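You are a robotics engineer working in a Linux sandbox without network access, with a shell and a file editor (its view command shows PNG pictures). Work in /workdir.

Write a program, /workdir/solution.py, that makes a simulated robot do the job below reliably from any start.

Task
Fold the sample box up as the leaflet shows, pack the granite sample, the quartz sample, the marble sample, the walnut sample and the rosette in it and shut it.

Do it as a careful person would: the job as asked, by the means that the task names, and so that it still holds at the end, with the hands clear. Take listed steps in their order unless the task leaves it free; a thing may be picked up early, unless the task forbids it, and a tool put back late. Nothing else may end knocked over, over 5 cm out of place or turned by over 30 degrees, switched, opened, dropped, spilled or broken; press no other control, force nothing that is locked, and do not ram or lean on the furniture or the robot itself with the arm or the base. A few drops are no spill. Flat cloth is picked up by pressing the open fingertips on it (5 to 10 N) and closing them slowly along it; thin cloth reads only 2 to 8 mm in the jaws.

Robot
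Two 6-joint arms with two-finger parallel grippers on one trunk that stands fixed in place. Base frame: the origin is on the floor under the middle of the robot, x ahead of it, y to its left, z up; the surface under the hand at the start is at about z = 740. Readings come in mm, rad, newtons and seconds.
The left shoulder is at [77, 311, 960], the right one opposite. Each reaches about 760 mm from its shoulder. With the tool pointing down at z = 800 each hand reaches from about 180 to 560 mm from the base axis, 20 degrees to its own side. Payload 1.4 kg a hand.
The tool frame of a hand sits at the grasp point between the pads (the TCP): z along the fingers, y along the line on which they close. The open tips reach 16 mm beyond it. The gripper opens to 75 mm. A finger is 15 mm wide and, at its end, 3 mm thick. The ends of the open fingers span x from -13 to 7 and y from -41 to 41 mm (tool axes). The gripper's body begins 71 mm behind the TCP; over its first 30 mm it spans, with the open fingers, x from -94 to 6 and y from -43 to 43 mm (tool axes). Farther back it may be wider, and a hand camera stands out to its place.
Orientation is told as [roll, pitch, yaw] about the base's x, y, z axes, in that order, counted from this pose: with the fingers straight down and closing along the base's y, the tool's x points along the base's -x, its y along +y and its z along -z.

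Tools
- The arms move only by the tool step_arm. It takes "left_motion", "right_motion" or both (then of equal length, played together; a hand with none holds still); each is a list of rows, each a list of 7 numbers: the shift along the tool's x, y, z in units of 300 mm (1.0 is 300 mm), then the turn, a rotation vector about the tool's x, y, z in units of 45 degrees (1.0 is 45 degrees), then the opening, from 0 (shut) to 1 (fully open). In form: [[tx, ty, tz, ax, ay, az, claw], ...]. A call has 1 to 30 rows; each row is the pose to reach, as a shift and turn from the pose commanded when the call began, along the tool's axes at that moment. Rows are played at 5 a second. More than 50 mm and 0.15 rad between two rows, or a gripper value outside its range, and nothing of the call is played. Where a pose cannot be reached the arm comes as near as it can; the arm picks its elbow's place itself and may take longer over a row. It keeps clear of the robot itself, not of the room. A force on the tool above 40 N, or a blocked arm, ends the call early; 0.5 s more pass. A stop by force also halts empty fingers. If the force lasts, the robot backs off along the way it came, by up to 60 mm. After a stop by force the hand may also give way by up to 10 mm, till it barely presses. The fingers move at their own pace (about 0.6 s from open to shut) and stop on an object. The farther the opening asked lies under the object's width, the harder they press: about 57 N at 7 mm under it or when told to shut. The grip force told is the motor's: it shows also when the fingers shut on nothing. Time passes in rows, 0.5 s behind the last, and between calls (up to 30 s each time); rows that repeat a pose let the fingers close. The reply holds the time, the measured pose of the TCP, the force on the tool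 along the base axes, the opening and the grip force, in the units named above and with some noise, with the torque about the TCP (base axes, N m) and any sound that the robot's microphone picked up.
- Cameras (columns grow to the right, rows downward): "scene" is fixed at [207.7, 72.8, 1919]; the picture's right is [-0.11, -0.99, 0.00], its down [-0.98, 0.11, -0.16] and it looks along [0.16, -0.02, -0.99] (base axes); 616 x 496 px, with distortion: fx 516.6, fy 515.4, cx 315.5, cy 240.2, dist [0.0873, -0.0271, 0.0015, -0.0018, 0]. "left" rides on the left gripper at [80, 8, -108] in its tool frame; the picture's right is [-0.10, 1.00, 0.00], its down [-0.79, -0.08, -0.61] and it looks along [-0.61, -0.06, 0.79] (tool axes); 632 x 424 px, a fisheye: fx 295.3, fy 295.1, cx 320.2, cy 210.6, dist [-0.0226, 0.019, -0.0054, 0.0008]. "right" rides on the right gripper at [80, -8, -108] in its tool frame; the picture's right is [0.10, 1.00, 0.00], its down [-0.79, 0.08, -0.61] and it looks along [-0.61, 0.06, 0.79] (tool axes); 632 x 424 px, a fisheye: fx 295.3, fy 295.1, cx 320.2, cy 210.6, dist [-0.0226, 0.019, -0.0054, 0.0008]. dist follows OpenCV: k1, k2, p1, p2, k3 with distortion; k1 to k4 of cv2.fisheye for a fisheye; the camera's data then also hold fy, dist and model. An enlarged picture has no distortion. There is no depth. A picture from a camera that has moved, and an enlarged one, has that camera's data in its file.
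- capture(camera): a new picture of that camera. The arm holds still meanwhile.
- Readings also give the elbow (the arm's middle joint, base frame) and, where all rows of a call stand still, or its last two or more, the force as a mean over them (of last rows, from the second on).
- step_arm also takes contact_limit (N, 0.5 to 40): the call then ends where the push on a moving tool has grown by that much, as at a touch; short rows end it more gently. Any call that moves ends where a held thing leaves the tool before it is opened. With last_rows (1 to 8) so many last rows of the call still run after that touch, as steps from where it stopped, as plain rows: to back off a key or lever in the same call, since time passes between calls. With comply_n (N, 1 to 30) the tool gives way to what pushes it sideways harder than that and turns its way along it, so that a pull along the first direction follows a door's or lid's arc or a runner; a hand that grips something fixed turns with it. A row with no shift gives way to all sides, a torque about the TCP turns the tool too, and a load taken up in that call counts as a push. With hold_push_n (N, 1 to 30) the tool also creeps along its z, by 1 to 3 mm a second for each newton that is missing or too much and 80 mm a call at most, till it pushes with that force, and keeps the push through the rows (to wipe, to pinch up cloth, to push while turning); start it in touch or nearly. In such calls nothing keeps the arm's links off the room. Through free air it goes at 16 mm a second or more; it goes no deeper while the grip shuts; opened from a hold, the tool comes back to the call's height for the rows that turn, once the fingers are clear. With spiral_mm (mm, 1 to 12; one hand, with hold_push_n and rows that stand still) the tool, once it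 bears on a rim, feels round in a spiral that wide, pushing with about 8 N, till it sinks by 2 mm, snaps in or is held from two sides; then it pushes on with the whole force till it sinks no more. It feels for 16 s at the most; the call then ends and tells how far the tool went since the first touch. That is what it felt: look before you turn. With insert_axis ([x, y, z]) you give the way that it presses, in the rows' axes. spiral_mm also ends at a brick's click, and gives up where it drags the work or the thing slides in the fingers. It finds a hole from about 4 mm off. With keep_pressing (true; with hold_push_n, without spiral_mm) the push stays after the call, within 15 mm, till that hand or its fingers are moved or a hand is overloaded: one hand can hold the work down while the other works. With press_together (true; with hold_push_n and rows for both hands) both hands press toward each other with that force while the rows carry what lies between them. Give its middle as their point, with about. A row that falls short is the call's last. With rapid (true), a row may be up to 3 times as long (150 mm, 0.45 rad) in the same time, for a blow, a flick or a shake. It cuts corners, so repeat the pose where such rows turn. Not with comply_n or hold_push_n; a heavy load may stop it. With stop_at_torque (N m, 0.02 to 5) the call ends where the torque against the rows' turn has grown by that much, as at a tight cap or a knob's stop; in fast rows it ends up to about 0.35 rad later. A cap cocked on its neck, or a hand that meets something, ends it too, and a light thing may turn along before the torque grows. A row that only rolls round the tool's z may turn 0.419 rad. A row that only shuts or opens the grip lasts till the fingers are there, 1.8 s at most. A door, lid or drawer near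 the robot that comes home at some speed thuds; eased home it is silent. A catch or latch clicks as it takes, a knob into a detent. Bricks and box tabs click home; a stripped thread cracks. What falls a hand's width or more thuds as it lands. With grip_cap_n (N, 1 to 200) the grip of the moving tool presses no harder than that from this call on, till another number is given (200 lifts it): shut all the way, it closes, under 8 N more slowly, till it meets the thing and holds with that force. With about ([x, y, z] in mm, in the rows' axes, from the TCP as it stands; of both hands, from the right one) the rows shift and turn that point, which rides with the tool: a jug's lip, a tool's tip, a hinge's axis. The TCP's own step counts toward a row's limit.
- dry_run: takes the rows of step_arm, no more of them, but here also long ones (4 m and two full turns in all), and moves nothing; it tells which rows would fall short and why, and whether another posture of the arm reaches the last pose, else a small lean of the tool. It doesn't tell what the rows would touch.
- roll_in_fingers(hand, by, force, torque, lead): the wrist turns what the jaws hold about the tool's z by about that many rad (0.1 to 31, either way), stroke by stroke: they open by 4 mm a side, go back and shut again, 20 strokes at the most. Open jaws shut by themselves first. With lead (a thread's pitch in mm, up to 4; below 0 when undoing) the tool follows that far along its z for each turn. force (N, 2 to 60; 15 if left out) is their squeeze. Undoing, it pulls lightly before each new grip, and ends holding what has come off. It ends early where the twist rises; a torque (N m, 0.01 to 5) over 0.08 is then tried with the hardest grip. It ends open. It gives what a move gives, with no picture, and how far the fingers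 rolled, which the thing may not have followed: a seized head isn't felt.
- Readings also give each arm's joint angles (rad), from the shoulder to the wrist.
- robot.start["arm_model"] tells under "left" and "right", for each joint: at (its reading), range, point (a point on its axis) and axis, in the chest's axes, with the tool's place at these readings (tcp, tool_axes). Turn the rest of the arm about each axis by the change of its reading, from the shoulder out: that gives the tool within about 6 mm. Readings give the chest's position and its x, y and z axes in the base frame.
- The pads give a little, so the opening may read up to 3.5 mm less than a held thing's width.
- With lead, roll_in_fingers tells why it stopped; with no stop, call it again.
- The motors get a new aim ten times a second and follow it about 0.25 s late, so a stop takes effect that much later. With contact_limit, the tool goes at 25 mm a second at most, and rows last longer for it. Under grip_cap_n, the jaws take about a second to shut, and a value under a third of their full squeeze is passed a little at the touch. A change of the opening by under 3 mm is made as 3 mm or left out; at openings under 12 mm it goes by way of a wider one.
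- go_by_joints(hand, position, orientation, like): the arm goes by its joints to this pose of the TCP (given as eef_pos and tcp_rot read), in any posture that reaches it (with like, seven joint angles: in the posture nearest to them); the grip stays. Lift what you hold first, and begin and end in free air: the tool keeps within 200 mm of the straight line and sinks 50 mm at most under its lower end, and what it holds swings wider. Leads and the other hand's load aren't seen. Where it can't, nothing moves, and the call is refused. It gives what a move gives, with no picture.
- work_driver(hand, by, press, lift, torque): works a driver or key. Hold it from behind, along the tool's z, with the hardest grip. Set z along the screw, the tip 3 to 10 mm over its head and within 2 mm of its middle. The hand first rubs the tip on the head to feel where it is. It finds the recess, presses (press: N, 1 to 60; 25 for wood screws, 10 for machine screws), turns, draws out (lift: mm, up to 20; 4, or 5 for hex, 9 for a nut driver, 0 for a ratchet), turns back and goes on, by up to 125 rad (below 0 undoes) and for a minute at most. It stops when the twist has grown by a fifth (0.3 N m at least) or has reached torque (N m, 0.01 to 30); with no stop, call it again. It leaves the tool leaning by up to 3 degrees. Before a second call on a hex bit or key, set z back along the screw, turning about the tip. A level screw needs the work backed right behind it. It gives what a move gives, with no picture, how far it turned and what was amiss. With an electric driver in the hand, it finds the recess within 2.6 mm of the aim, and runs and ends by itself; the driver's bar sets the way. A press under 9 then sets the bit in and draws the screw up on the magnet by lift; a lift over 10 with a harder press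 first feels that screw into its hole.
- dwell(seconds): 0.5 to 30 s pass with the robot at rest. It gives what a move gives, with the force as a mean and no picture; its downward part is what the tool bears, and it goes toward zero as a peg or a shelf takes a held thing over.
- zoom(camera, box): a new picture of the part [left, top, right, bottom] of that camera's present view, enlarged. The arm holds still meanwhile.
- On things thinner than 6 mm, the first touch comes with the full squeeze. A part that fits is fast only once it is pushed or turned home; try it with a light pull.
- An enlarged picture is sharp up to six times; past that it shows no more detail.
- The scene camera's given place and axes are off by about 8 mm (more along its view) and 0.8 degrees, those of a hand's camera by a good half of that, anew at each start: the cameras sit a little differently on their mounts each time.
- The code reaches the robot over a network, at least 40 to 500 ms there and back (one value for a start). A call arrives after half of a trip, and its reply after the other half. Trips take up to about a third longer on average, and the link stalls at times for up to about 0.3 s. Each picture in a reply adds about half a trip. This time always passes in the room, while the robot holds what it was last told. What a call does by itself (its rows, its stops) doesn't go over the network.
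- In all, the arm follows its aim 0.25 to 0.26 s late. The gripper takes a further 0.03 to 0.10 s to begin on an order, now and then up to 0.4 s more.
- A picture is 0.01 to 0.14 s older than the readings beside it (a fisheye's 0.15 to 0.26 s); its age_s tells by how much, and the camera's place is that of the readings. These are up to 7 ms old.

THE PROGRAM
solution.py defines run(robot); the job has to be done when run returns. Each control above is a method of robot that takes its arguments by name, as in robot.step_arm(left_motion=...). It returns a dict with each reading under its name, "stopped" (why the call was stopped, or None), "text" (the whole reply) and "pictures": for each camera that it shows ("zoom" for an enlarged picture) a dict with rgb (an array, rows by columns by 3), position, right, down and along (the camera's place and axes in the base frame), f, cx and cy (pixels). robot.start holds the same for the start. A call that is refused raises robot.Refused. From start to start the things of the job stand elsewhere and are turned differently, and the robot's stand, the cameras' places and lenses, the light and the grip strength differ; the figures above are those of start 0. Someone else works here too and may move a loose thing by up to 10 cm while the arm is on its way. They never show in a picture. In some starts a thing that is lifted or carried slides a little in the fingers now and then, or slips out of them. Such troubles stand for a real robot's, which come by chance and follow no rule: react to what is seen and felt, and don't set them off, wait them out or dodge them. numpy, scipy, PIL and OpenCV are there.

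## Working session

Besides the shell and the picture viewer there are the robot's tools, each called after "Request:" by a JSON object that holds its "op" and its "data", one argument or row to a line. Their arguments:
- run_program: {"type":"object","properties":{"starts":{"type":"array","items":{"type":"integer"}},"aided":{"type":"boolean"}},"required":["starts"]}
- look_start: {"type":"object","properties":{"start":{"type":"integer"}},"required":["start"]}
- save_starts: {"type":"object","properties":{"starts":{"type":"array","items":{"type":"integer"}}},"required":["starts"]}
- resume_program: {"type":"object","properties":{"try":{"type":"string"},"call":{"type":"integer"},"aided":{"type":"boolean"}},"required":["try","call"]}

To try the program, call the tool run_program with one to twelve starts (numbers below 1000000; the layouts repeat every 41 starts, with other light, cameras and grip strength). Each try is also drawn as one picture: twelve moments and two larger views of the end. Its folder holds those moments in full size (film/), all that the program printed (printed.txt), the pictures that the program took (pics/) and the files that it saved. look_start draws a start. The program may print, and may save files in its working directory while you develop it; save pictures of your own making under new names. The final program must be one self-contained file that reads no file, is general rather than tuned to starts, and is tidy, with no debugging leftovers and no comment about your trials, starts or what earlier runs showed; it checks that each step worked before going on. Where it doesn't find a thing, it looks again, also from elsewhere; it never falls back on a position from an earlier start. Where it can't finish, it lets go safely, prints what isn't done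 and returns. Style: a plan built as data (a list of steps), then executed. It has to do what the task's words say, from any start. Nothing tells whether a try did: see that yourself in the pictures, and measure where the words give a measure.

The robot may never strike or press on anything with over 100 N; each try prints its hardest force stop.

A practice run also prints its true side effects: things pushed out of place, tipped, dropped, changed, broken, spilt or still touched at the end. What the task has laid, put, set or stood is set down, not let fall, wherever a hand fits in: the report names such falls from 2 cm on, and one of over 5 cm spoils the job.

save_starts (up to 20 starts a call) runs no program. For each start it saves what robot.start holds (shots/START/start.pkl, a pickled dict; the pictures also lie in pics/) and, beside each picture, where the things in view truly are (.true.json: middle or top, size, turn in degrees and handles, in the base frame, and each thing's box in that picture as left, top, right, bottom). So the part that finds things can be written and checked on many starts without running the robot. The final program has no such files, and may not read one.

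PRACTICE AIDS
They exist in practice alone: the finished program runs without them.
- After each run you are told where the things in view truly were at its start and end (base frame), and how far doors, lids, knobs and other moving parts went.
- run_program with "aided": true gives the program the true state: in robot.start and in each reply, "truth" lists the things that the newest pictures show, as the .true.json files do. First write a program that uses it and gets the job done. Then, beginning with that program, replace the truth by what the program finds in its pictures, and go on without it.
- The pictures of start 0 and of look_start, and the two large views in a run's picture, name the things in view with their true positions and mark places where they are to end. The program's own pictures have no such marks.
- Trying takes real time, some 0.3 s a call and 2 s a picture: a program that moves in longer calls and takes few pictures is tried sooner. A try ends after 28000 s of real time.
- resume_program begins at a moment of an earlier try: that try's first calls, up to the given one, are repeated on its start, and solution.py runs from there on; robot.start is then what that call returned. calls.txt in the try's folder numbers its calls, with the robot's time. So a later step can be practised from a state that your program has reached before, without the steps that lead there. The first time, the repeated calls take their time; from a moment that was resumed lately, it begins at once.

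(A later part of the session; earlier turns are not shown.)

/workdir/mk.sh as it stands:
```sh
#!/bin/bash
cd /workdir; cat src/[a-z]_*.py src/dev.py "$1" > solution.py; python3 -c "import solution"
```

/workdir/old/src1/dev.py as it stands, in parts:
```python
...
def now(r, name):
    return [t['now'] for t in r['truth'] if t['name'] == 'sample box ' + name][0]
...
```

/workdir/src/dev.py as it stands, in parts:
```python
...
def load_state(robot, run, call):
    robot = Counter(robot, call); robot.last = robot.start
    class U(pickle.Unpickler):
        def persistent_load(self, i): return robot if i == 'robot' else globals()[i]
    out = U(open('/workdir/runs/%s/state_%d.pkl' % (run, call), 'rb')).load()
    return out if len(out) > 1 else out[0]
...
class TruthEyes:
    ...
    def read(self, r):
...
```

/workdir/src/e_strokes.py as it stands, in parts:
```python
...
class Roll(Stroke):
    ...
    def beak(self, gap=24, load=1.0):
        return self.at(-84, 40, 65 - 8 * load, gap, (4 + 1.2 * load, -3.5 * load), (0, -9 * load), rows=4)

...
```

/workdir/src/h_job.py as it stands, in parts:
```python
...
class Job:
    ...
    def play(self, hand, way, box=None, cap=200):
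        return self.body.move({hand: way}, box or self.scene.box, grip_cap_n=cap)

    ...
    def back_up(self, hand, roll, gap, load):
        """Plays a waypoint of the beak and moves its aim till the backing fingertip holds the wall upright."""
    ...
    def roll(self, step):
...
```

```bash
cd /workdir && cat src/h_job.py
```

```text
# ----------------------------------------------------------------- the job

PARK = {hand: Pose((235, s * 480, 960), rz(-s * 50) @ TOOL_DOWN) for hand, s in (("left", 1), ("right", -1))}
RAISED = 13.0    # a panel that stands off the table by this angle can be forked


def differ(a, b):
    """How far the corners of the box lie apart at two poses."""
    return norm(a.p - b.p) + 2 * abs(wrap(a.yaw() - b.yaw()))


class Job:
    def __init__(self, robot):
        self.body = Body(robot)
        self.arms = self.body.arms
        self.scene = Scene(self.arms)
        self.eyes = Eyes(self.body, self.scene)
        self.coming = []

    # Moving about

    def way_room(self, hand, stops, gap, laden):
        """The room along a way by the joints: at its tightest, and at its two ends."""
        scene, other = self.scene, self.arms[OTHER[hand]]
        stops = np.clip(stops, LOWEST + 1, HIGHEST - 1)
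        q = np.concatenate([np.linspace(a, b, 10) for a, b in zip(stops, stops[1:])]) + self.arms[hand].offset
        tools, body = tool_at(hand, q), balls(hand, q)
        rooms = [apart(body, balls(other.name, other.q + other.offset)), (scene.off_furniture(body) - BALL_RADII).min(-1),
                 tools.p[:, 2] - TABLE_Z - 40]
        if scene.box:
            card = tools.inv().spread(scene.box @ card_points(scene.angles))
            rooms.append(off_hand(card, 50 if laden else gap).min(-1))
            if laden:
                rooms.append(outside(card, vec(-42, -30, -10), vec(42, 30, 22)).min(-1))
        rooms = np.array(rooms)
        return (rooms - np.minimum(rooms[:, [0, -1]].min(1) - 3, 20)[:, None]).min()

    def travel(self, hand, goal, gap=None, laden=False):
        """Takes a hand through free air."""
        arm = self.arms[hand]
        gap = arm.gap if gap is None else gap
        start, end = arm.q_goal, arm.solve(goal)
        ways = [[end]]
        for height in (870, 930, 1000, 1080):
            first, last = (arm.solve(p.shifted(UP * max(0, height - p.p[2]))) for p in (arm.goal, goal))
            ways += [[first, last, end], [first, arm.solve(PARK[hand].shifted(UP * max(0, height - 960))), last, end]]
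        ways = ways[:1] + ways[1::2] + ways[2::2]
        rooms = [self.way_room(hand, [start] + way, gap, laden) for way in ways]
        stop = self.body.move({hand: self.body.swing(hand, ways[np.argmax(np.minimum(rooms, 0))], gap) + [To(rows=2)]}, rapid=not laden)
        if arm.in_doubt and not stop:
            self.body.wait(0.6)
            arm.recover_aim()
            stop = self.body.move({hand: [To(goal, gap, rows=2)]})
        return stop

    def park(self, *hands):
        for hand in hands or HANDS:
            if norm(self.arms[hand].goal.p - PARK[hand].p) > 20:
                self.travel(hand, PARK[hand])

    def hover(self, hand, stroke):
        """Takes a hand to where a stroke begins and looks; tells whether the box is about where it was thought to be."""
        box, first = self.scene.box, stroke.keys()[0]
        stop = self.travel(hand, box @ first.pose, first.gap)
        self.eyes.check_box(hand)
        return not stop and differ(box, self.scene.box) < 25

    def play(self, hand, way, box=None, cap=200):
        return self.body.move({hand: way}, box or self.scene.box, grip_cap_n=cap)

    # Making room

    def carry(self, hand, pick, boxes):
        self.park(OTHER[hand])
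        if not self.hover(hand, self.scene.handles()[pick]):
            return False
        handle, end = self.scene.handles()[pick], boxes[-1]
        way = [to.placed(self.scene.box) for to in handle.land()] + [handle.at(out=2).placed(box) for box in boxes[1:]]
        stop = self.play(hand, way + [handle.at(rows=3).placed(end)], Pose())
        self.scene.box = self.arms[hand].pose @ handle.at().pose.inv()
        self.scene.box = on_table(*self.scene.box.p[:2], self.scene.box.yaw())
        self.play(hand, handle.leave())
        self.eyes.check_box(hand)
        return not stop and differ(end, self.scene.box) < 30

    def arrange(self, step):
        """Finds a hand with room for the step, carrying the box where it must."""
        scene = self.scene
        for attempt in range(6):
            act = step.act(scene.angles)
            cast = scene.cast(act, scene.box)
            if cast.score > (9 if attempt == 0 else -5) and cast.room > 7:
                break
            legs = scene.carrying(act, self.wishes(step))
            if legs is None and cast.room <= TIGHT and scene.samples:
                self.clear_away()
            elif not legs:
                break
            else:
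                all(self.carry(*leg) for leg in legs)
        else:
            cast = scene.cast(step.act(scene.angles), scene.box)
        if cast.room <= 0:
            raise Trouble("no hand has room for it")
        return cast

    def wishes(self, step):
        angles, acts = self.scene.angles, []
        for before, after in zip([step] + self.coming, self.coming[:3]):
            angles = {**angles, **before.leaves}
            acts.append(after.act(angles))
        return acts

    def begin(self, step):
        """Has the helping hand hold the box and the main hand hover; gives the main hand and the strokes."""
        for _ in range(4):
            cast = self.arrange(step)
            hand, helper = cast.hand, OTHER[cast.hand]

            def strokes():
                return [kinds[i] for kinds, i in zip(step.kinds(self.scene.angles), cast.picks)]

            if len(cast.picks) > 1:
                self.park(hand)
                if not self.hover(helper, strokes()[1]):
                    continue
                holder = strokes()[1]
                self.play(helper, holder.land())
                self.hover(hand, strokes()[0])
                return hand, [strokes()[0], holder] + strokes()[2:]
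            self.park(helper)
            if self.hover(hand, strokes()[0]):
                return hand, strokes()
        raise Trouble("the box does not stay in its place")

    def finish(self, hand, stroke, holder=None):
        box = self.scene.box
        self.play(hand, stroke.leave())
        if holder:
            self.play(OTHER[hand], holder.leave(), box)

    # Folding

    def flip(self, step):
        hand, (flip,) = self.begin(step)
        roll = 0
        stop = self.play(hand, flip.land()) or self.play(hand, [To(gap=0)], cap=flip.SQUEEZE)
        if not stop and flip.gripped(self.arms[hand].width):
            for k in (1, 2):
                stop = stop or self.play(hand, flip.roll(roll, k * flip.ROLL / 2), cap=flip.SQUEEZE + k % 2)
                roll = roll if stop else k * flip.ROLL / 2
        self.play(hand, flip.leave(roll))
        self.eyes.check_box(hand, step.leaves)

    def crease(self, step):
        """Forks a panel, bends it over, holds it there till the crease has set and lets it spring back."""
        hand, strokes = self.begin(step)
        if not self.play(hand, strokes[0].fork() + strokes[0].bend()):
            self.body.wait(4)
        self.finish(hand, *strokes)
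        self.eyes.check_box(hand, step.leaves)

    def backing(self, hand, roll, box, finger=1):
        """Where the tip of the finger that backs the front wall is."""
        arm = self.arms[hand]
        return box.inv() @ (arm.pose @ vec(0, finger * roll.side * arm.width / 2, 16))

    def back_up(self, hand, roll, gap, load):
        """Plays a waypoint of the beak and moves its aim till the backing fingertip holds the wall upright."""
        for _ in range(4):
            if self.play(hand, [roll.beak(gap, load)]):
                return False
            miss = -84 - self.backing(hand, roll, self.scene.box)[1]
            print(gap, load, 'lead', roll.lead, tip(self, hand, vec(0, roll.side * self.arms[hand].width / 2, 16)))
            if abs(miss) < 2.5:
                return True
            roll.lead += 0.8 * miss
        return False

    def roll(self, step):
        hand, (roll, holder, *pinches, second) = self.begin(step)
        first = next(pinch for pinch in pinches if pinch.name != second.name)
        helper, box, self.body.heard = OTHER[hand], self.scene.box, ""
        N = lambda h, text: (print(tip(self, hand, vec(0, roll.side * self.arms[hand].width / 2, 16)), '|', tip(self, helper)), self.eyes.note(h, text))
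        self.play(hand, roll.land() + roll.stand())
        ok = self.back_up(hand, roll, 70, 0) and not self.play(hand, [roll.beak(24, 0)]) and self.back_up(hand, roll, 24, 1)
        N(hand, "beak")
        if not ok or abs(self.backing(hand, roll, box)[2] - 38) > 11: raise Trouble('beak')
        self.play(helper, holder.leave())
        self.scene.angles.update(roll.moves)
        self.travel(helper, box @ first.keys()[0].pose, first.keys()[0].gap)
        self.play(helper, first.land())
        N(helper, "A")
        self.play(helper, first.leave())
        self.travel(helper, box @ second.keys()[0].pose, second.keys()[0].gap)
        self.play(helper, second.land(10))
        N(helper, "B")
        save_state(self, 'B', hand, roll, second)
        self.roll2(step, hand, roll, second)

    def roll2(self, step, hand, roll, second):
        helper = OTHER[hand]
        N = lambda h, text: (print(tip(self, hand, vec(0, -roll.side * self.arms[hand].width / 2, 16))), self.eyes.note(h, text))
        roll.lead = 0
        self.play(hand, roll.roll())
        N(hand, "rolled")
        self.play(helper, second.leave())
        self.park(helper)
        height = 60
        for press in (16, 24, 24, 30, 30, 30, 30, 30):
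            self.play(hand, [roll.push(height - 5, press)])
            self.body.wait(1)
            height = self.backing(hand, roll, self.scene.box, -1)[2]
            N(hand, "pushed %d" % press)
            if height < 35:
                break
        self.play(hand, [roll.palm(0, 22, rows=6)])
        N(hand, "squeezed " + self.body.heard)
        for k in range(11):
            self.play(hand, [To(rows=1)])
            self.play(hand, [roll.palm(0, 30)], cap=7)
            self.body.wait(3.5)
            N(hand, "pressed " + self.body.heard)
            if self.body.heard.count("click") > 1:
                break
        self.finish(hand, roll)
        self.eyes.check_box(hand, step.leaves)

    # Packing

    def reach_for(self, hand, name, stroke):
        """Takes a hand to where a stroke on a sample begins and looks; tells whether the sample is still about there."""
        place, first = self.scene.samples[name], stroke.keys()[0]
        self.park(OTHER[hand])
        stop = self.travel(hand, place @ first.pose, first.gap)
        self.eyes.check_sample(hand, name)
        return not stop and name in self.scene.samples and differ(place, self.scene.samples[name]) < 30

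    def slide(self, name, least_y=-999):
        way = self.scene.sliding(name, least_y)
        if way is None:
            return False
        hand, slide = way
        if self.reach_for(hand, name, slide):
            place = self.scene.samples[name]
            self.play(hand, slide.draw(), place)
            print(tip(self, hand), 'slide', name, place.p, place.yaw(), '->', place @ (slide.way * slide.length), 'lean', np.degrees(np.arccos(-slide.R[2, 2])))
            self.eyes.note(hand, 'drawn')
            self.play(hand, slide.leave(), place)
            self.scene.samples[name] = place @ Pose(slide.way * slide.length)
            self.eyes.check_sample(hand, name)
            print('  now', self.scene.samples[name].p, self.scene.samples[name].yaw())
        return True

    def pack(self, step):
        name, scene, arm = step.sample, self.scene, self.arms["left"]
        self.arrange(step)
        grips = scene.grips(name)
        if grips is None:
            self.slide(name)
            return
        take, put = grips
        if not self.reach_for("left", name, take):
            return
        place = scene.samples[name]
        self.play("left", [take.at(22, OPEN), take.at(0, OPEN, speed=80), take.at(0, take.width + 6, rows=2)], place)
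        self.play("left", [To(gap=0), take.at(0), take.at(68, speed=100)], place, take.FORCE)
        print(tip(self, 'left'))
        if abs(arm.width - take.width + 1) < 5:
            del scene.samples[name]
            self.travel("left", scene.box @ put.keys()[0].pose, laden=True)
            self.eyes.check_box("left")
            self.play("left", [put.at(65), put.at(8, speed=100), put.at(-2, speed=40), To(rows=2)], cap=take.FORCE)
            print(tip(self, 'left'))
            self.eyes.note("left", 'put')
            self.play("left", [put.at(0, put.width + 7, rows=3), put.at(25, put.width + 7, speed=80), put.at(75, put.width)])
        self.eyes.check_sample("left", name)

    # Shutting

    def steer(self, tucks, goals, leads, rounds):
        """Plays a waypoint of both hands and moves their aims till the fingertips are there."""
        box = self.scene.box
        for _ in range(rounds):
            if self.body.move({h: [goals[h].placed(Pose(leads[h])), To(rows=2)] for h in tucks}, box):
                return False
            misses = {h: goals[h].pose @ TIP - box.inv() @ (self.arms[h].pose @ TIP) for h in tucks}
            print('   ', *[(h[0], misses[h], leads[h]) for h in HANDS])
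            for h in tucks:
                leads[h] = np.clip(leads[h] + misses[h] * (0.9, 0.7, 0.7), -22, 22)
            if max(np.abs(m * (2, 1, 1)).max() for m in misses.values()) < 3:
                break
        return True


class Step:
    """One step of the plan: what does it, its strokes (the main one first) and the angles that it is to leave."""

    def __init__(self, title, do, kinds, leaves, least, tries=4):
        self.title, self.do, self.kinds, self.leaves, self.least, self.tries = title, do, kinds, leaves, least, tries

    def act(self, angles):
        return Act(angles, *self.kinds(angles))

    def done(self, scene):
        return all(scene.angles[name] >= angle for name, angle in self.least.items())


def bend_steps(title, name, least):
    return [Step(title, Job.flip, lambda angles: [Flip.kinds(name, angles)], {name: 16}, {name: RAISED}, 7),
            Step(title, Job.crease, lambda angles: [Bend.kinds(name, angles)], {name: 70}, {name: least})]


def flatten_step(name):
    return Step(f"crease the {name} well", Job.crease, lambda angles: [Flatten.kinds(name)], {name: 95}, {name: 88})


def ear_step(name):
    rest = 72 if "back" in name else 63
    return Step(f"fold the {name} in", Job.crease, lambda angles: [Twist.kinds(name, angles), Hold.kinds((-25, 0, 25))], {name: rest}, {name: rest - 5})


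class PackStep(Step):
    def __init__(self, name):
        super().__init__(f"pack the {name}", Job.pack, lambda angles: [Put.kinds(name)], {}, {}, 10)
        self.sample = name

    def done(self, scene):
        return self.sample in scene.packed


def roll_kinds(angles):
    right, left = (Pinch.kinds(side + " side", angles, (95,), (-50, -25, 0, 25, 50)) for side in SIDES)
    return [Roll.kinds(angles), Hold.kinds((20, 40)), right, left, right + left]


def make_plan(sides):
    plan = []
    for side in sides:
        plan += bend_steps(f"fold the {side} side up", side + " side", 61)
    plan += bend_steps("crease the inner wall", "inner wall", 58)
    for name in (sides[0] + " lid wing", sides[1] + " lid wing", "lid flap"):
        plan += bend_steps(f"crease the {name}", name, 55) + [flatten_step(name)]
    plan += [ear_step(f"{side} {end} ear") for end in ("front", "back") for side in sides]
    plan += [Step("lift the back wall", Job.crease, lambda angles: [Heave.kinds(angles), Hold.kinds((-40, -10))],
                  {"back wall": 34}, {"back wall": 29}),
             Step("fold the back wall up", Job.crease, lambda angles: [Shove.kinds(angles), Hold.kinds((-58, -45), 28)],
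                  {"back wall": 44}, {"back wall": 40}),
             Step("fold the front wall up", Job.crease, lambda angles: [Raise.kinds(angles), Hold.kinds((10, 35))],
                  {"front wall": 36}, {"front wall": 26}),
             Step("roll the inner wall in", Job.roll, roll_kinds,
                  {"front wall": 90, "wall top": 85, "inner wall": 95, "right side": 89, "left side": 89}, {"front wall": 84, "wall top": 68}, 1)]
    plan += [PackStep(name) for name in SAMPLES]
    return plan
```

```bash
cd /workdir && cat src/dev.py && cat exp/e47.py && cat exp/e49.py && grep -n "^class \|^def " src/e_strokes.py
```

```text
# ---- development helpers
import pickle, os, time
np.set_printoptions(precision=1, suppress=True, linewidth=200)
SHORT = {'right side': 'RS', 'left side': 'LS', 'right front ear': 'RFE', 'left front ear': 'LFE', 'right back ear': 'RBE', 'left back ear': 'LBE',
         'front wall': 'FW', 'wall top': 'WT', 'inner wall': 'IW', 'back wall': 'BW', 'lid': 'LID', 'lid flap': 'FLAP', 'right lid wing': 'RW', 'left lid wing': 'LW'}
def truth_line(reply):
    o = []
    for t in reply.get('truth', []):
        n = t['name'][11:]
        if t['name'] == 'sample box': o.insert(0, 'box %s y%d t%s' % ([int(c) for c in t['centre']], t['yaw'] % 360, t['tilt']))
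        elif n in SHORT and abs(t['now']) > 1.5: o.append('%s=%.0f' % (SHORT[n], t['now']))
    return ' '.join(o)
class Counter:
    def __init__(self, robot, n=0):
        self._r, self.n, self.start, self.Refused = robot, n, robot.start, robot.Refused
    def __getattr__(self, name):
        def call(**kw):
            try:
                r = getattr(self._r, name)(**kw)
            finally:
                self.n += 1
            self.last = r
            if self.n in VERBOSE and name == 'step_arm': print(self.n, np.array(kw.get('left_motion') or kw.get('right_motion')).round(2).tolist()[-1], len(kw.get('left_motion') or kw.get('right_motion')), r['text'][:900].replace('\n', ' | '))
            if name in ('zoom', 'capture') and 'heard' in r['text']: print('  <%d %s heard %s>' % (self.n, name, r.get('heard')))
            odd = [l for l in r["text"].split("\n") if not l.startswith("stopped") and name in ('step_arm', 'go_by_joints', 'dwell') and not l.startswith(('time_s', 'left_', 'right_', 'chest ')) and 'joints allow a turn' not in l and 'stops so far' not in l]
            if odd or r['stopped']: print('  <%d %s of %d rows: %s | %s>' % (self.n, name, len(kw.get('left_motion') or kw.get('right_motion') or ()), str(r["stopped"])[:75], " / ".join(odd)[:90]))
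            return r
        return call
class _P(pickle.Pickler):
    def persistent_id(self, o):
        if isinstance(o, Counter): return 'robot'
        if (isinstance(o, type) or callable(o)) and globals().get(getattr(o, '__name__', '')) is o and getattr(o, '__module__', '') == __name__: return o.__name__
def save_state(job, note='', *things):
    robot = job.body.robot; coming, job.coming = job.coming, []
    _P(open('state_%d.pkl' % robot.n, 'wb')).dump((job,) + things); job.coming = coming
    print('[state %d t=%.0f] %s' % (robot.n, robot.last.get('time_s', -1), note))
def load_state(robot, run, call):
    robot = Counter(robot, call); robot.last = robot.start
    class U(pickle.Unpickler):
        def persistent_load(self, i): return robot if i == 'robot' else globals()[i]
    out = U(open('/workdir/runs/%s/state_%d.pkl' % (run, call), 'rb')).load()
    return out if len(out) > 1 else out[0]
def tip(job, h, point=(0, 0, 16)):
    a, F = job.arms[h], job.scene.box
    d = a.told.inv() @ a.aim
    return '%s tip %s goal %s F %s w %.1f g %.0f off %.0f/%.2f' % (h[0], F.inv() @ (a.pose @ point), F.inv() @ (a.goal @ point), F.R.T @ a.force, a.width, a.grip, norm(d.p), norm(log_rot(d.R)))
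class TruthEyes:
    def __init__(self, body, scene):
        self.body, self.scene, self.fix, self.now, self.B = body, scene, Pose(), {}, None
        self.read(body.robot.start); self.use()
    def read(self, r):
        T = {t['name']: t for t in r['truth']}
        self.now.update({n[11:]: t['now'] for n, t in T.items() if 'now' in t})
        self.things = {n: T[n] for n in SAMPLES if n in T}
        self.T = T
        if 'sample box' not in T: return
        a, b = [(0, 0)], [T['sample box']['centre'][:2]]
        for n in ('right side', 'left side', 'front wall', 'back wall'):
            if 'sample box ' + n in T: a.append(PANELS[n].crease[:2]); b.append(T['sample box ' + n]['pivot'][:2])
        a, b = np.array(a, float), np.array(b, float)
        yaw = T['sample box']['yaw']
        if len(a) >= 4:
            za, zb = (a - a.mean(0)) @ (1, 1j), (b - b.mean(0)) @ (1, 1j)
            yaw = yaw + 0.7 * wrap(np.degrees(np.angle((zb * za.conj()).sum())) - yaw)
        p = b.mean(0) - rz(yaw)[:2, :2] @ a.mean(0)
        self.B = on_table(p[0], p[1], yaw)
        self.T = T
    def infer(self):
        T = self.T
        if 'sample box back wall' not in T and 'sample box lid' in T:
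            y, z = (self.B.inv() @ T['sample box lid']['pivot'])[1:] - (81.6, 1.5)
            self.now['back wall'] = float(np.degrees(np.arctan2(z, y)))
    def use(self):
        self.infer()
        self.scene.box = self.fix @ self.B; self.scene.angles.update(self.now)
        for n, t in self.things.items():
            P = self.fix @ on_table(*t['centre'][:2], t['yaw']); inb = self.scene.box.inv() @ P
            if not hasattr(self.scene, 'packed'): self.scene.packed = {}
            if abs(inb.p[0]) < 96 and abs(inb.p[1]) < 80 and t['centre'][2] < 775:
                self.scene.packed[n] = inb; self.scene.samples.pop(n, None)
            elif t['centre'][2] < 751.5: self.scene.samples[n] = P
    def log(self, h, note, quiet=False):
        body = self.body; v = body.look(h); r = body.robot.last; a = body.arms[h]
        before = (self.scene.box.p, self.scene.box.R, dict(self.scene.angles))
        self.read(r); B = self.fix @ self.B
        if not quiet: print('#%d %s %s: %s' % (body.robot.n, h, note, truth_line(r)))
        pickle.dump(dict(picture=r['pictures'][h], pose=(v.pose.p, v.pose.R), q=a.q, width=a.width, hand=h, note=note, truth=r['truth'], now=dict(self.now), before=before,
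                         B=(B.p, B.R), fix=(self.fix.p, self.fix.R), tools={k: (b.pose.p, b.pose.R, b.width, b.q + b.offset) for k, b in body.arms.items()}), open('look_%03d.pkl' % body.robot.n, 'wb'))
        return v
    def check_box(self, h, expected=None):
        self.now.update(expected or {}); self.log(h, str(expected or 'hover'), not expected); self.use()
    def check_sample(self, h, name):
        self.log(h, name, True); self.use()
        if name in self.scene.packed: print('packed', name, self.scene.packed[name].p, '%.0f' % self.scene.packed[name].yaw(), self.things.get(name, {}).get('centre'))
    def note(self, h, text, w=230):
        if not NOTES: return
        r = self.body.robot.zoom(camera=h, box=[320 - w, 424 - w * 1.34, 320 + w, 424]); self.read(r)
        print('#%d %s %s: %s' % (self.body.robot.n, h, text, truth_line(r)))
    def snap(self, note='', size=450, at=(0, 0, 20)):
        v, B = self.view, self.B
        u = v.project(B @ vec(*at)); w = size * v.focal[0] / np.linalg.norm(B.p - v.pose.p) / 2
        r = self.body.robot.zoom(camera='scene', box=[float(np.clip(c, 0, m)) for c, m in zip((u[0] - w, u[1] - w * .8, u[0] + w, u[1] + w * .8), (616, 496, 616, 496))])
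        print('#%d %s: %s' % (self.body.robot.n, note, truth_line(r))); self.read(r)
NOTES = True
VERBOSE = ()
def dev_calibrate(job):
    body, blank, shots = job.body, job.scene.box, []
    job.park()
    for h in HANDS:
        arm = body.arms[h]
        c = blank.p
        az = np.degrees(np.arctan2(c[1] - SHOULDER[h][1], c[0] - 60))
        for roll, pitch, spin, dist in ((0, -5, 0, 300), (-25, -10, 30, 230), (25, -20, 80, 260), (-20, 10, 95, 300), (0, -30, 0, 280), (25, -10, -30, 230), (20, 10, -95, 300), (-25, -20, -80, 260)):
            R = rz(az) @ rx(roll) @ ry(pitch) @ rz(spin) @ TOOL_DOWN
            best = None
            for k in range(8):
                d = R @ unit([-0.45, 0, 0.89])
                cam = c - d * dist - rz(az) @ vec(20 * k, 0, 0)
                P = Pose(cam - R @ vec(80, 0, -108), R)
                P.p[2] = max(P.p[2], 830)
                if job.scene.arm_room(h, arm.solve(P)) > 6: best = P; break
            if best is None: continue
            job.travel(h, best); body.wait(0.5)
            seen, H, n = fit_blank(job.eyes.log(h, 'cal', True), blank)
            if n > 60: shots.append((h, arm.q.copy(), seen, H))
        job.park(h)
    place, miss = calibrate(body.arms, shots, blank)
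    print('cal', len(shots), miss, place.p, place.yaw(), [a.offset for a in body.arms.values()])
    job.eyes.fix = place @ blank.inv(); job.eyes.use()
def dev_job(robot, edge, leaf):
    job = Job(Counter(robot)); job.eyes = TruthEyes(job.body, job.scene); job.eyes.view = View(robot.start['pictures']['scene'])
    job.scene.edge, job.scene.leaflet = edge, Pose((leaf[0], leaf[1], TABLE_Z), rz(leaf[2]) @ ry(-60))
    dev_calibrate(job)
    sc = job.scene
    job.sides = sorted(SIDES, key=lambda d: -sc.cast(Act(sc.angles, Flip.kinds(d + ' side', sc.angles)), sc.box).score)
    return job
def dev_run(job, first=0, last=None):
    plan = make_plan(job.sides)
    for i, step in list(enumerate(plan))[first:last]:
        job.coming = plan[i + 1:]
        save_state(job, 'before step %d %s' % (i, step.title))
        for _ in range(step.tries):
            if step.done(job.scene): break
            step.do(job, step)
        if not step.done(job.scene):
            print('FAILED', step.title); break
    save_state(job, 'end')
def run(robot):
    job = load_state(robot, '088_start39', 388)
    print(job.scene.angles['back wall']); job.scene.angles['back wall'] = job.eyes.now['back wall'] = 44
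    sc = job.scene
    swing = Step("shut", None, lambda angles: [Swing.kinds(angles)], {}, {})
    plan = make_plan(job.sides)[21:23] + [swing]
    for i, step in enumerate(plan[:-1]):
        job.coming = plan[i + 1:]
        save_state(job, 'before %s' % step.title)
        for _ in range(min(step.tries, 3)):
            if step.done(sc): break
            step.do(job, step)
        if not step.done(sc):
            print('FAILED', step.title); return
    job.coming = []
    h, (s,) = job.begin(swing)
    save_state(job, 'hover', h, s); job.body.heard = ''
    def N(text):
        job.eyes.snap(text, 330, (0, 0, 60)); job.eyes.infer(); a = job.eyes.now
        print('      op %.0f BW %.0f' % (180 - a['back wall'] - a['lid'], a['back wall']), tip(job, h)[:82], job.body.heard)
    job.play(h, s.fork() + s.bend()[:-1] + [s.at(30, press=1.3), To(rows=2)]); N('ajar')
    save_state(job, 'ajar', h, s)
    for a, f, back in ((22, 1.7, 5), (17, 2, 7), (12, 2.5, 7), (6, 3, 3), (0, 4, 0)):
        job.play(h, [s.at(a, away=(0, back, 0), press=f, speed=30), To(rows=2)]); N('lower %d' % a)
    for f in (8, 16):
        job.play(h, [s.at(0, press=f, speed=30), To(rows=4)]); N('press %d' % f)
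    save_state(job, 'pressed', h, s)
    job.play(h, [s.at(0)] + s.leave()); N('left'); job.body.wait(5); N('later')
    job.eyes.log('left', 'after'); job.eyes.log('right', 'after'); job.eyes.use()
    save_state(job, 'end')
def run(robot):
    job = load_state(robot, '089_start39', 399)
    step = make_plan(job.sides)[22]; job.coming = []
    hand, (roll, holder, *pinches, second) = job.begin(step)
    print(hand, roll.side, roll.along, roll.tilt, job.scene.box.p, job.scene.box.yaw())
    job.play(hand, roll.land() + roll.stand())
    job.back_up(hand, roll, 70, 0); job.play(hand, [roll.beak(24, 0)])
    save_state(job, 'beak0', hand, roll, holder, pinches, second)
    a = job.arms[hand]
    for load in (0, 0.2, 0.4, 0.6, 0.8, 1.0, 1.2):
        stop = job.play(hand, [roll.beak(24, load)])
        print(load, tip(job, hand, vec(0, roll.side * a.width / 2, 16)), 'q', a.q, 'lag', joints_for(hand, a.aim) - a.q)
        job.eyes.note(hand, 'load')
        if stop: break
6:def upright(camera, lean=0.0, toward=0.0):
11:def across(lean, side, tilt):
17:def tool(at, R, point=TIP):
22:def rim(width, angle, strip=0.0):
27:class Stroke:
40:class Flip(Stroke):
84:class Bend(Stroke):
125:class Flatten(Stroke):
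157:class Hold(Stroke):
183:class Twist(Stroke):
221:class Raise(Stroke):
254:class Heave(Stroke):
297:class Shove(Stroke):
332:class Pinch(Stroke):
360:class Roll(Stroke):
421:def lid_point(back, opening, along, depth=0.0):
430:def back_wall_at(angles, opening):
435:class Swing(Stroke):
471:class Lower(Stroke):
505:class Poke(Stroke):
529:class Take(Stroke):
552:class Put(Take):
569:class Slide(Stroke):
```

```bash
cd /workdir && awk '/^class Roll/,/^class Take/' src/e_strokes.py && cat src/b_arm.py
```

```text
class Roll(Stroke):
    """One finger stands the front wall up and backs it; the other rolls the inner wall down over the ears.
    The palm then presses the tabs into their slots."""

    LEVER, PALM_TILT = 35.0, -28.0
    touches = ("front wall", "wall top", "inner wall", "right front ear", "left front ear", "right side", "left side")
    moves, beside = {"front wall": 90, "inner wall": 78}, [slice(0, 4), slice(3, 4), slice(3, 4), slice(3, 5)]

    def __init__(self, angles, side, along, tilt):
        self.side, self.along, self.tilt, self.rest = side, side * along, tilt, min(angles["front wall"], 60)
        self.lead, self.cost = 0.0, abs(tilt) / 5

    @classmethod
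    def kinds(cls, angles):
        return [cls(angles, s, a, t) for s in (1, -1) for a in (42, 58) for t in (-12, 0, 12)]

    def at(self, y, z, lean, gap, back=(0, 0), lead=(0, 0), tilt=None, speed=80, **how):
        """The backing pad's tip is at (y, z); `back` and `lead` are the two fingers' forces."""
        tips = [vec(0, k * self.side * gap / 2, 16) for k in (1, -1)]
        pose = tool(vec(self.along, y + self.lead, z), rz(-90) @ across(lean, self.side, self.tilt if tilt is None else tilt), tips[0])
        return To(pose, gap, [(vec(0, *f), tip) for f, tip in zip((back, lead), tips)], speed, **how)

    def behind(self, angle, clear=0.0, out=0.0, gap=OPEN, **how):
        along, normal = vec(-cos(angle), sin(angle)), vec(sin(angle), cos(angle))
        force = 0.08 * (angle - self.rest) * normal
        return self.at(*(vec(-81.6, 1.5) + (38 + out) * along - (1.5 + clear) * normal), 65, gap, force, **how)

    def land(self):
        return [self.behind(self.rest, 10, 62), self.behind(self.rest, 14, 30, speed=150), self.behind(self.rest, 12)]

    def stand(self):
        return [self.behind(a) for a in np.linspace(self.rest, 86, 6)]

    def beak(self, gap=24, load=1.0):
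        return self.at(-84, 40, 65 - 8 * load, gap, (4 + 1.2 * load, -3.5 * load), (0, -9 * load), rows=4)

    def over(self, height, lean, gap, back=0.0, press=0.0, reach=LEVER, **how):
        """The leading tip is over the inner wall, `reach` inside the front wall."""
        return self.at(reach - 81.6 - gap * cos(lean), height - gap * sin(lean), lean, gap, (back, 0), (0, -press), **how)

    def roll(self):
        return [self.at(-84, 40, 60, 48, (4, -1), rows=4), self.over(80, 48, 56, 4, rows=3), self.over(66, 40, 49, 4, 3, rows=3),
                self.over(62, 38, 48, 2, 9, rows=3)]

    def push(self, height, press):
        """The fork narrows as it sinks, so that the leading tip stays on the inner wall's face."""
        lean, gap = np.interp(height, (35, 55), (8, 15)), np.interp(height, (25, 35, 45, 55), (20, 28, 34, 38))
        return self.at(-84.5, height - gap * sin(lean), lean, gap, lead=(0, -press), tilt=self.PALM_TILT, rows=4)

    def palm(self, height, press=0.0, gap=0.0, **how):
        corner, pose = vec(-80, 0, -71), tool(vec(self.along, -77.5, 0), rz(-90) @ across(0, self.side, self.PALM_TILT))
        return To(pose.shifted(UP * (56 + height - (pose @ corner)[2])), gap, [(-press * UP, corner)], **how)

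    def leave(self):
        return [self.palm(0), self.palm(2, gap=70, rows=3), self.palm(30, gap=70), self.at(-116, 90, 10, 70)]

    def keys(self):
        return (self.land()[::2] + [self.stand()[-1], self.beak(), self.roll()[-1], self.push(55, 24)]
                + [self.palm(0, 30, 12), self.leave()[-1]])


def lid_point(back, opening, along, depth=0.0):
    """A point `along` the lid from its hinge and `depth` under it; `opening` is the lid's slope above the rim."""
    return (vec(0, 81.6, 1.5) + 51 * vec(0, cos(back), sin(back)) + along * vec(0, -cos(opening), sin(opening))
            - depth * vec(0, sin(opening), cos(opening)))


SHUT_FINGERS = np.array([(x, y, -z) for z in np.arange(0, 36.0) for x in (6, -6 - z) for y in (-3 - z / 5.6, 3 + z / 5.6)])


def back_wall_at(angles, opening):
    """A push on the lid brings the back wall upright before the lid's own crease gives."""
    return min(angles["back wall"] + 0.9 * (180 - angles["back wall"] - angles["lid"] - opening), 90)


class Swing(Stroke):
    """Shut fingers reach behind one edge of the lid and swing it over till it is ajar."""

    INSET, AJAR = 20.0, 23.0
    touches = ("back wall", "lid", "lid flap", "right lid wing", "left lid wing")

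    def __init__(self, angles, end, lean, turn, camera):
        self.angles, self.end, self.lean, self.turn, self.camera = dict(angles), end, lean, turn, camera
        self.start = 180 - angles["back wall"] - angles["lid"]
        self.cost = abs(lean - 45) / 4 + abs(turn) / 8

    @classmethod
    def kinds(cls, angles):
        return [cls(angles, *how) for how in product((1, -1), (35, 45, 55), (-30, -15, 0, 15), (-90, -135, 180))]

    def at(self, opening, clear=0.0, away=(0, 0, 0), press=0.0, speed=100, **how):
        toward = 90 - self.end * (90 - self.turn)
        R = upright(toward + self.end * self.camera, np.interp(opening, (40, 100), (30, self.lean)), toward)
        normal, fingers = rx(-opening) @ UP, SHUT_FINGERS @ R.T
        sunk = (fingers @ normal)[fingers[:, 0] * self.end < self.INSET + 1.5].min()
        place = lid_point(back_wall_at(self.angles, opening), opening, np.interp(opening, (80, 135), (80, 55)), sunk - 1.5 - clear)
        return To(tool(place + (vec(92.4 - self.INSET, 0, 0) + away) * (self.end, 1, 1), R), 0, [(-press * normal, TIP)], speed, **how)

    def fork(self):
        return [self.at(self.start, 12, (35, 0, 0), speed=150), self.at(self.start, 12)]

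    def bend(self):
        return [self.at(a, press=np.interp(a, (30, 130), (1.2, 0))) for a in np.linspace(self.start, self.AJAR, 10)]

    def leave(self):
        return [self.at(45), self.at(65), self.at(80, 6), self.at(80, 10, (60, 0, 30))]

    def keys(self):
        return [self.at(self.start, 12, (55, -15, 45)), self.fork()[-1], self.at(80), self.at(self.AJAR), self.leave()[-1]]


class Lower(Stroke):
    """One fingertip lowers the lid; the other stands behind the back wall, so that the box cannot slide away."""

    GAP, AJAR = 70.0, 26.0
    touches = ("back wall", "lid")
    moves, beside = {"back wall": 90, "lid": 90 - AJAR}, [slice(2, 4)]

    def __init__(self, angles, along, side, tilt):
        self.angles, self.along, self.side, self.tilt = dict(angles), along, side, tilt
        self.start = max(180 - angles["back wall"] - angles["lid"], self.AJAR)
        self.front, self.back = (vec(6 * np.sign(tilt), k * side * self.GAP / 2, 16) for k in (-1, 1))
        self.cost = abs(along) / 15 + abs(tilt) / 5

    @classmethod
    def kinds(cls, angles):
        return [cls(angles, *how) for how in product((-40, 0, 40), (1, -1), (-20, 0, 20, 35))]

    def at(self, opening, clear=0.0, height=0.0, press=1.5, backing=0.0, speed=60, **how):
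        R = rz(90) @ across(min(opening, self.AJAR) + 14, self.side, self.tilt)
        place = lid_point(back_wall_at(self.angles, opening), opening, 65, -1.5 - clear) + vec(self.along, 0, height)
        loads = [(rx(-opening) @ UP * -press, self.front), (vec(0, -backing, 0), self.back)]
        return To(tool(place, R, self.front), self.GAP, loads, speed, **how)

    def land(self):
        way = np.linspace(self.start, self.AJAR, 6)
        return [self.at(self.start, 20, press=0, speed=150)] + [self.at(a, press=np.interp(a, (30, 80), (1.5, 0))) for a in way]

    def leave(self):
        return [self.at(0, 4, press=0), self.at(30, 4, press=0), self.at(self.start, 20, press=0, speed=100), self.keys()[0]]

    def keys(self):
        return [self.at(self.start, 25, 45, 0, speed=150), self.at(self.start), self.at(self.AJAR, backing=2), self.at(0, press=8)]


class Poke(Stroke):
    """Shut fingertips push the flap in over the front wall."""

    IN = -61.0
    touches = ("lid", "lid flap")

    def __init__(self, along, side, lean, tilt):
        self.along, self.R = along, rz(-90) @ across(lean, side, tilt)
        self.cost = abs(along) / 15 + abs(lean - 20) / 4 + abs(tilt) / 6

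    @classmethod
    def kinds(cls):
        return [cls(*how) for how in product((-35, 0, 35), (1, -1), (12, 20, 30), (-15, 0, 15, 30))]

    def at(self, y, z=65.0, push=0.0, speed=40, **how):
        return To(tool(vec(self.along, y - 3, z), self.R), 0, [(vec(0, push, 0), TIP)], speed, **how)

    def leave(self):
        return [self.at(-90), self.at(-105, 110, speed=150)]

    def keys(self):
        return [self.at(-118, 125), self.at(-104), self.at(self.IN, push=4)]


class Take(Stroke):


# ------------------------------------------------------------------ motion

FRICTION_LAG = vec(0.17, 0.36, 0.23, 0.17, 0.23, 0.17)    # degrees that a joint trails its aim
GIVE = np.degrees(1 / vec(80, 80, 80, 10, 10, 10))        # degrees per N m that a joint yields
SAG = vec(0, 0.035, 0.04, 0.35, 0.1, 0)                   # the same for what the readings don't show
LONGEST_LAG, LAG_PER_NEWTON = 42.0, 4.0                   # mm; an arm that trails its aim by more counts as blocked,
WIDEST_LAG = 8.4                                          # and so does one whose big joints trail by more degrees
OPEN = 75.0
TIP = vec(0, 0, 16)
NO_PUSH = np.zeros(6)


def camera_pose(picture):
    R = np.c_[picture["right"], picture["down"], picture["along"]]
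    return Pose(picture["position"], Rotation.from_matrix(R).as_matrix())


class Arm:
    """One arm. Poses are true ones: the readings corrected by the calibration."""

    def __init__(self, name, start):
        self.name = name
        self.offset = np.zeros(6)
        self.read(start)
        self.mount_told = self.told.inv() @ camera_pose(start["pictures"][name])
        self.mount = self.mount_told
        self.gap, self.in_doubt = OPEN, False
        self.aim_at_reading()

    def read(self, reply):
        n = self.name
        self.told = Pose(reply[n + "_eef_pos"], Rotation.from_euler("xyz", reply[n + "_tcp_rot"]).as_matrix() @ TOOL_DOWN)
        self.q = joints_for(n, self.told)
        self.width, self.grip = reply[n + "_gripper_width"], reply[n + "_grip_force"]
        self.force = np.array(reply[n + "_wrist_force"])

    def aim_at_reading(self):
        self.aim, self.q_goal, self.lead, self.push = self.told, self.q, np.zeros(6), NO_PUSH

    def recover_aim(self):
        """At rest in free air: where the arm is well off its goal after a stop, so is the commanded pose."""
        off = tool_at(self.name, self.q_goal).inv() @ self.told
        if norm(off.p) > 3.5 or norm(log_rot(off.R)) > 0.025:
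            self.aim = self.aim @ off
        self.in_doubt = False

    def bend(self, q):
        return self.offset + SAG * weight_torques(self.name, q)

    def pose_at(self, q):
        return tool_at(self.name, q + self.bend(q))

    @property
    def pose(self):
        return self.pose_at(self.q)

    @property
    def goal(self):
        return self.pose_at(self.q_goal)

    def solve(self, goal):
        """The joint readings at which the tool truly has this pose."""
        q = joints_for(self.name, goal)
        return q - self.bend(q)

    def next_aim(self, goal, push):
        """The pose to command so that the tool gets to `goal` and exerts the wrench `push`."""
        q = self.solve(goal)
        self.lead = np.clip(self.lead + 3 * (q - self.q_goal), -FRICTION_LAG, FRICTION_LAG)
        self.q_goal, self.push = q, push
        give = GIVE * joint_torques(self.name, q, push)
        excess = norm(tool_at(self.name, q + give).p - tool_at(self.name, q).p) - LAG_PER_NEWTON * norm(push[:3])
        q = q + self.lead + give / max(1, excess / LONGEST_LAG, np.abs(give[:3]).max() / WIDEST_LAG)
        return tool_at(self.name, np.clip(q, LOWEST + 0.2, HIGHEST - 0.2))


class To:
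    """A waypoint: pose, opening (mm) and loads; what is left out stays as it was.

    A load is a force (N) that the tool is to exert and the point of the tool where it does so."""

    def __init__(self, pose=None, gap=None, loads=None, speed=150.0, rows=1):
        self.pose, self.gap, self.loads, self.speed, self.rows = pose, gap, loads, speed, rows

    def placed(self, frame):
        return To(self.pose and frame @ self.pose, self.gap,
                  self.loads and [(frame.R @ force, point) for force, point in self.loads], self.speed, self.rows)

    def wrench(self, pose):
        return sum((np.r_[force, np.cross(pose.R @ point, force)] for force, point in self.loads), NO_PUSH)


class Body:
    """Both arms and the cameras."""

    def __init__(self, robot):
        self.robot = robot
        self.arms = {h: Arm(h, robot.start) for h in HANDS}
        self.heard = ""

    def take(self, reply):
        self.heard += str(reply.get("heard") or "")
        for arm in self.arms.values():
            arm.read(reply)
        return reply

    def wait(self, seconds):
        self.take(self.robot.dwell(seconds=seconds))

    @staticmethod
    def rows_of(arm, way):
        pose, gap, push, rows = arm.goal, arm.gap, arm.push, []
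        for to in way:
            end = to.pose or pose
            end_gap = gap if to.gap is None else float(np.clip(to.gap, 0, OPEN))
            end_push = push if to.loads is None else to.wrench(end)
            travel = max(norm(end.p - pose.p), norm((end_push - push)[:3]) * 2.5)
            turn = norm(log_rot(end.R @ pose.R.T))
            n = int(np.ceil(max(to.rows, travel / (to.speed / 5), turn / (to.speed / 1500)) - 1e-6))
            for t in np.arange(1, n + 1) / n:
                rows.append((pose.towards(end, t), gap + t * (end_gap - gap), push + t * (end_push - push)))
            pose, gap, push = end, end_gap, end_push
        return rows

    def move(self, ways, frame=None, **options):
        """Plays waypoints, {hand: [waypoint, ...]}, given in `frame`; returns why it was stopped, or None."""
        rows = {h: self.rows_of(self.arms[h], [to.placed(frame) if frame else to for to in way]) for h, way in ways.items()}
        longest = vec(47, 0.14) * (3 if options.get("rapid") else 1)
        aims = [{h: (self.arms[h].aim, self.arms[h].gap) for h in rows}]
        for i in range(max(len(r) for r in rows.values())):
            last, new = aims[-1], {}
            for h, r in rows.items():
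                pose, gap, push = r[min(i, len(r) - 1)]
                new[h] = (self.arms[h].next_aim(pose, push), gap)
            steps = [last[h][0].inv() @ new[h][0] for h in rows]
            n = int(max((vec(norm(d.p), norm(log_rot(d.R))) / longest).max() for d in steps)) + 1
            aims += [{h: (last[h][0].towards(new[h][0], k / n), new[h][1]) for h in rows} for k in range(1, n + 1)]
        for first in range(1, len(aims), 30):
            motion = {}
            for h in rows:
                arm = self.arms[h]
                origin, motion[h + "_motion"] = arm.aim.inv(), []
                for arm.aim, arm.gap in (row[h] for row in aims[first:first + 30]):
                    d = origin @ arm.aim
                    motion[h + "_motion"].append([*(d.p / 300), *(log_rot(d.R) / (np.pi / 4)), arm.gap / OPEN])
            reply = self.take(self.robot.step_arm(**motion, **options))
            for h in rows:
                self.arms[h].in_doubt |= any("out of reach" in key for key in reply)
            if reply["stopped"]:
                for arm in self.arms.values():
                    arm.in_doubt = True
                    arm.aim_at_reading()
                return reply["stopped"]
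        return None

    def swing(self, hand, stops, gap=None):
        """Waypoints that take the arm by its joints through the joint angles `stops`."""
        arm, way = self.arms[hand], []
        q = arm.q_goal
        for end in np.clip(stops, LOWEST + 1, HIGHEST - 1):
            poses = tool_at(hand, q + np.outer(np.linspace(0, 1, 9), end - q))
            turn = sum(norm(log_rot(b @ a.T)) for a, b in zip(poses.R, poses.R[1:]))
            n = int(np.ceil(max(norm(np.diff(poses.p, axis=0)).sum() / 70, turn / 0.26)))
            way += [To(arm.pose_at(q + (end - q) * k / n), gap, [], speed=1000) for k in range(1, n + 1)]
            q = end
        return way

    def look(self, hand):
        """A picture of a hand's camera, placed by the calibration."""
        arm = self.arms[hand]
        return View(self.robot.capture(camera=hand)["pictures"][hand], arm.pose @ arm.mount)
```

```bash
cd /workdir && python3 - <<'E'
import re
s=open('src/h_job.py').read()
s=s.replace('''        ok = self.back_up(hand, roll, 70, 0) and not self.play(hand, [roll.beak(24, 0)]) and self.back_up(hand, roll, 24, 1)
''','''        ok = (self.back_up(hand, roll, 70, 0) and not any(self.play(hand, [roll.beak(24, load)]) for load in (0, 0.3, 0.55))
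              and self.back_up(hand, roll, 24, 0.8))
''')
open('src/h_job.py','w').write(s)
s=open('exp/e47.py').read()
s=s.replace("""    job = load_state(robot, '088_start39', 388)
    print(job.scene.angles['back wall']); job.scene.angles['back wall'] = job.eyes.now['back wall'] = 44
""","""    job = load_state(robot, '089_start39', 399)
""").replace("[21:23]","[22:23]")
open('exp/e50.py','w').write(s)
E
./mk.sh exp/e50.py; head -5 exp/e50.py
```

```text
def run(robot):
    job = load_state(robot, '089_start39', 399)
    sc = job.scene
    swing = Step("shut", None, lambda angles: [Swing.kinds(angles)], {}, {})
    plan = make_plan(job.sides)[22:23] + [swing]
```

Request:
{"op": "resume_program", "data": {
  "try": "089_start39",
  "call": 399,
  "aided": true
}}

```text
start 39: the program ran to its end; ended at 1169 s after 104 calls; force stops 0; side effects: none; picture: runs/091_start39/film.png
truly, at the start (base frame, mm): sample box middle [420.0, -113.0, 741.0], turned -165.0 degrees; granite sample middle [377.0, 186.0, 750.0], turned 70.0 degrees; sample box inside top [420.0, -114.0, 743.0], turned -165.0 degrees; quartz sample middle [477.0, 130.0, 750.0], turned -102.0 degrees; marble sample middle [259.0, 308.0, 750.0], turned 135.0 degrees; walnut sample middle [607.0, 226.0, 749.0], turned -94.0 degrees; rosette middle [506.0, 245.0, 750.0], turned -142.0 degrees; sample box right front ear middle [275.0, -39.0, 741.0], turned to -0.0 degrees (shut 90.0, open 0.0); sample box inner wall middle [378.0, 47.0, 741.0], turned to -0.0 degrees (shut 90.0, open 0.0); sample box right side middle [301.0, -143.0, 741.0], turned to 0.0 degrees (shut 90.0, open 0.0); sample box front wall middle [393.0, -9.0, 741.0], turned to -0.0 degrees (shut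 90.0, open 0.0); sample box wall top middle [386.0, 19.0, 741.0], turned to -0.0 degrees (shut 90.0, open 0.0); sample box left front ear middle [511.0, 22.0, 741.0], turned to -0.0 degrees (shut 90.0, open 0.0); sample box right back ear middle [328.0, -246.0, 741.0], turned to 0.0 degrees (shut 90.0, open 0.0); sample box back wall middle [447.0, -216.0, 741.0], turned to -0.0 degrees (shut 90.0, open 0.0); sample box left side middle [538.0, -82.0, 741.0], turned to 0.0 degrees (shut 90.0, open 0.0)
truly, at the end (base frame, mm): sample box middle [385.0, -186.0, 741.0], turned -151.0 degrees; granite sample middle [377.0, 186.0, 750.0], turned 70.0 degrees; sample box inside top [385.0, -188.0, 743.0], turned -151.0 degrees; quartz sample middle [477.0, 130.0, 750.0], turned -102.0 degrees; marble sample middle [259.0, 308.0, 750.0], turned 135.0 degrees; walnut sample middle [607.0, 226.0, 749.0], turned -94.0 degrees; sample box left front ear middle [410.0, -75.0, 774.0], turned to 75.4 degrees (shut 90.0, open 0.0); sample box inner wall middle [340.0, -106.0, 800.0], turned to 71.1 degrees (shut 90.0, open 0.0); sample box wall top middle [330.0, -87.0, 785.0], turned to 29.8 degrees (shut 90.0, open 0.0); sample box front wall middle [337.0, -101.0, 762.0], turned to 52.1 degrees (shut 90.0, open 0.0); sample box left side middle [475.0, -136.0, 766.0], turned to 74.0 degrees (shut 90.0, open 0.0); sample box left back ear middle [495.0, -225.0, 773.0], turned to 71.2 degrees (shut 90.0, open 0.0); sample box right side middle [294.0, -236.0, 766.0], turned to 74.0 degrees (shut 90.0, open 0.0); sample box back wall middle [436.0, -279.0, 750.0], turned to 19.4 degrees (shut 90.0, open 0.0); sample box right back ear middle [359.0, -299.0, 774.0], turned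 to 73.3 degrees (shut 90.0, open 0.0); sample box right lid wing middle [402.0, -405.0, 801.0], turned to 94.6 degrees (shut 90.0, open 0.0)
truly, parts that move: sample box right front ear turns from 90 (shut) to 0 (open) degrees: -0 at the start, -0 to 110.7 on the way, 75.4 at the end; sample box inner wall turns from 90 (shut) to 0 (open) degrees: -0 at the start, -0 to 128.4 on the way, 71.1 at the end; sample box right side turns from 90 (shut) to 0 (open) degrees: 0 at the start, 0 to 92 on the way, 74 at the end; sample box front wall turns from 90 (shut) to 0 (open) degrees: -0 at the start, -0 to 96.7 on the way, 52.1 at the end; sample box wall top turns from 90 (shut) to 0 (open) degrees: -0 at the start, -1.4 to 56.7 on the way, 29.8 at the end; sample box left front ear turns from 90 (shut) to 0 (open) degrees: -0 at the start, -0 to 110.9 on the way, 75.4 at the end; sample box right back ear turns from 90 (shut) to 0 (open) degrees: 0 at the start, 0 to 89.5 on the way, 73.3 at the end; sample box back wall turns from 90 (shut) to 0 (open) degrees: -0 at the start, -0 to 41.2 on the way, 19.4 at the end
741] y207 t0 LFE=90 WT=14 IW=116 FW=90 LS=83 RFE=90 LBE=72 RS=83 BW=27
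l tip [-60.1 -52.7  39. ] goal [-58.  -68.2  16.7] F [-0.5  3.2 25.8] w 18.8 g 7 off 131/0.33
#461 left pressed : box [397, -199, 742] y207 t0 LFE=90 WT=15 IW=120 FW=90 LS=85 RFE=90 LBE=72 RS=85 BW=24
l tip [-61.  -56.6  38.9] goal [-58.  -70.   16.7] F [-0.1  1.7 25.8] w 15.1 g 8 off 130/0.32
#465 left pressed : box [397, -199, 742] y207 t0 LFE=90 WT=16 IW=127 FW=90 LS=86 RFE=90 LBE=72 RS=86 BW=20
l tip [-61.1 -58.1  38.5] goal [-58.  -71.   16.7] F [ 0.9  0.7 26.2] w 13.1 g 11 off 129/0.32
#469 left pressed : box [397, -199, 742] y207 t0 LFE=90 WT=22 IW=127 FW=90 LS=87 RFE=90 LBE=73 RS=87 BW=19
l tip [-61.3 -59.3  38.9] goal [-58.  -71.4  16.7] F [-0.3  3.4 26.6] w 12.4 g 8 off 129/0.32
#473 left pressed : box [397, -199, 742] y207 t0 LFE=90 WT=28 IW=126 FW=90 LS=87 RFE=90 LBE=73 RS=87 BW=18
l tip [-61.7 -60.8  38.8] goal [-58.  -71.9  16.7] F [ 0.6  3.  25.8] w 11.4 g 11 off 129/0.31
#477 left pressed : box [396, -199, 742] y207 t0 LFE=90 WT=33 IW=126 FW=90 LS=87 RFE=90 LBE=73 RS=87 BW=17
l tip [-61.3 -62.4  38.2] goal [-58.  -72.1  16.7] F [-0.3  2.4 25.8] w 11.0 g 7 off 127/0.31
#481 left pressed : box [396, -198, 743] y207 t1 LFE=90 WT=38 IW=124 FW=90 LS=88 RFE=90 LBE=73 RS=88 BW=16
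l tip [-61.6 -63.6  37.7] goal [-58.  -72.2  16.7] F [-1.   4.2 26.3] w 10.7 g 7 off 127/0.31
#485 left pressed : box [395, -198, 743] y207 t1 LFE=90 WT=41 IW=124 FW=90 LS=88 RFE=90 LBE=73 RS=88 BW=16
l tip [-61.8 -64.4  37.6] goal [-58.  -72.5  16.7] F [ 0.1  3.1 26.2] w 10.1 g 11 off 126/0.30
#489 left pressed : box [395, -197, 743] y207 t1 LFE=90 WT=44 IW=123 FW=90 LS=88 RFE=90 LBE=73 RS=88 BW=16
l tip [-60.9 -64.7  36.8] goal [-58.  -72.8  16.7] F [-0.7  4.1 26.3] w 9.6 g 10 off 126/0.30
#493 left pressed : box [395, -197, 743] y206 t1 LFE=90 WT=49 IW=122 FW=90 LS=88 RFE=90 LBE=73 RS=88 BW=16
l tip [-60.7 -66.   36.2] goal [-58.  -73.   16.7] F [-0.2  1.9 25.7] w 9.2 g 10 off 124/0.29
#497 left pressed : box [394, -197, 744] y206 t1 LFE=90 WT=54 IW=121 FW=90 LS=88 RFE=90 LBE=73 RS=88 BW=16
l tip [-60.6 -66.5  36. ] goal [-58.  -73.   16.7] F [-0.5  2.1 25.7] w 9.1 g 10 off 124/0.29
#501 left pressed : box [394, -196, 743] y206 t1 LFE=90 WT=57 IW=120 FW=90 LS=88 RFE=90 LBE=73 RS=88 BW=16
#503 left {'front wall': 90, 'wall top': 85, 'inner wall': 95, 'right side': 89, 'left side': 89}: box [385, -186, 741] y209 t0 LFE=75 IW=71 WT=30 FW=52 LS=74 RFE=75 LBE=71 RS=74 BW=19
FAILED roll the inner wall in
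```

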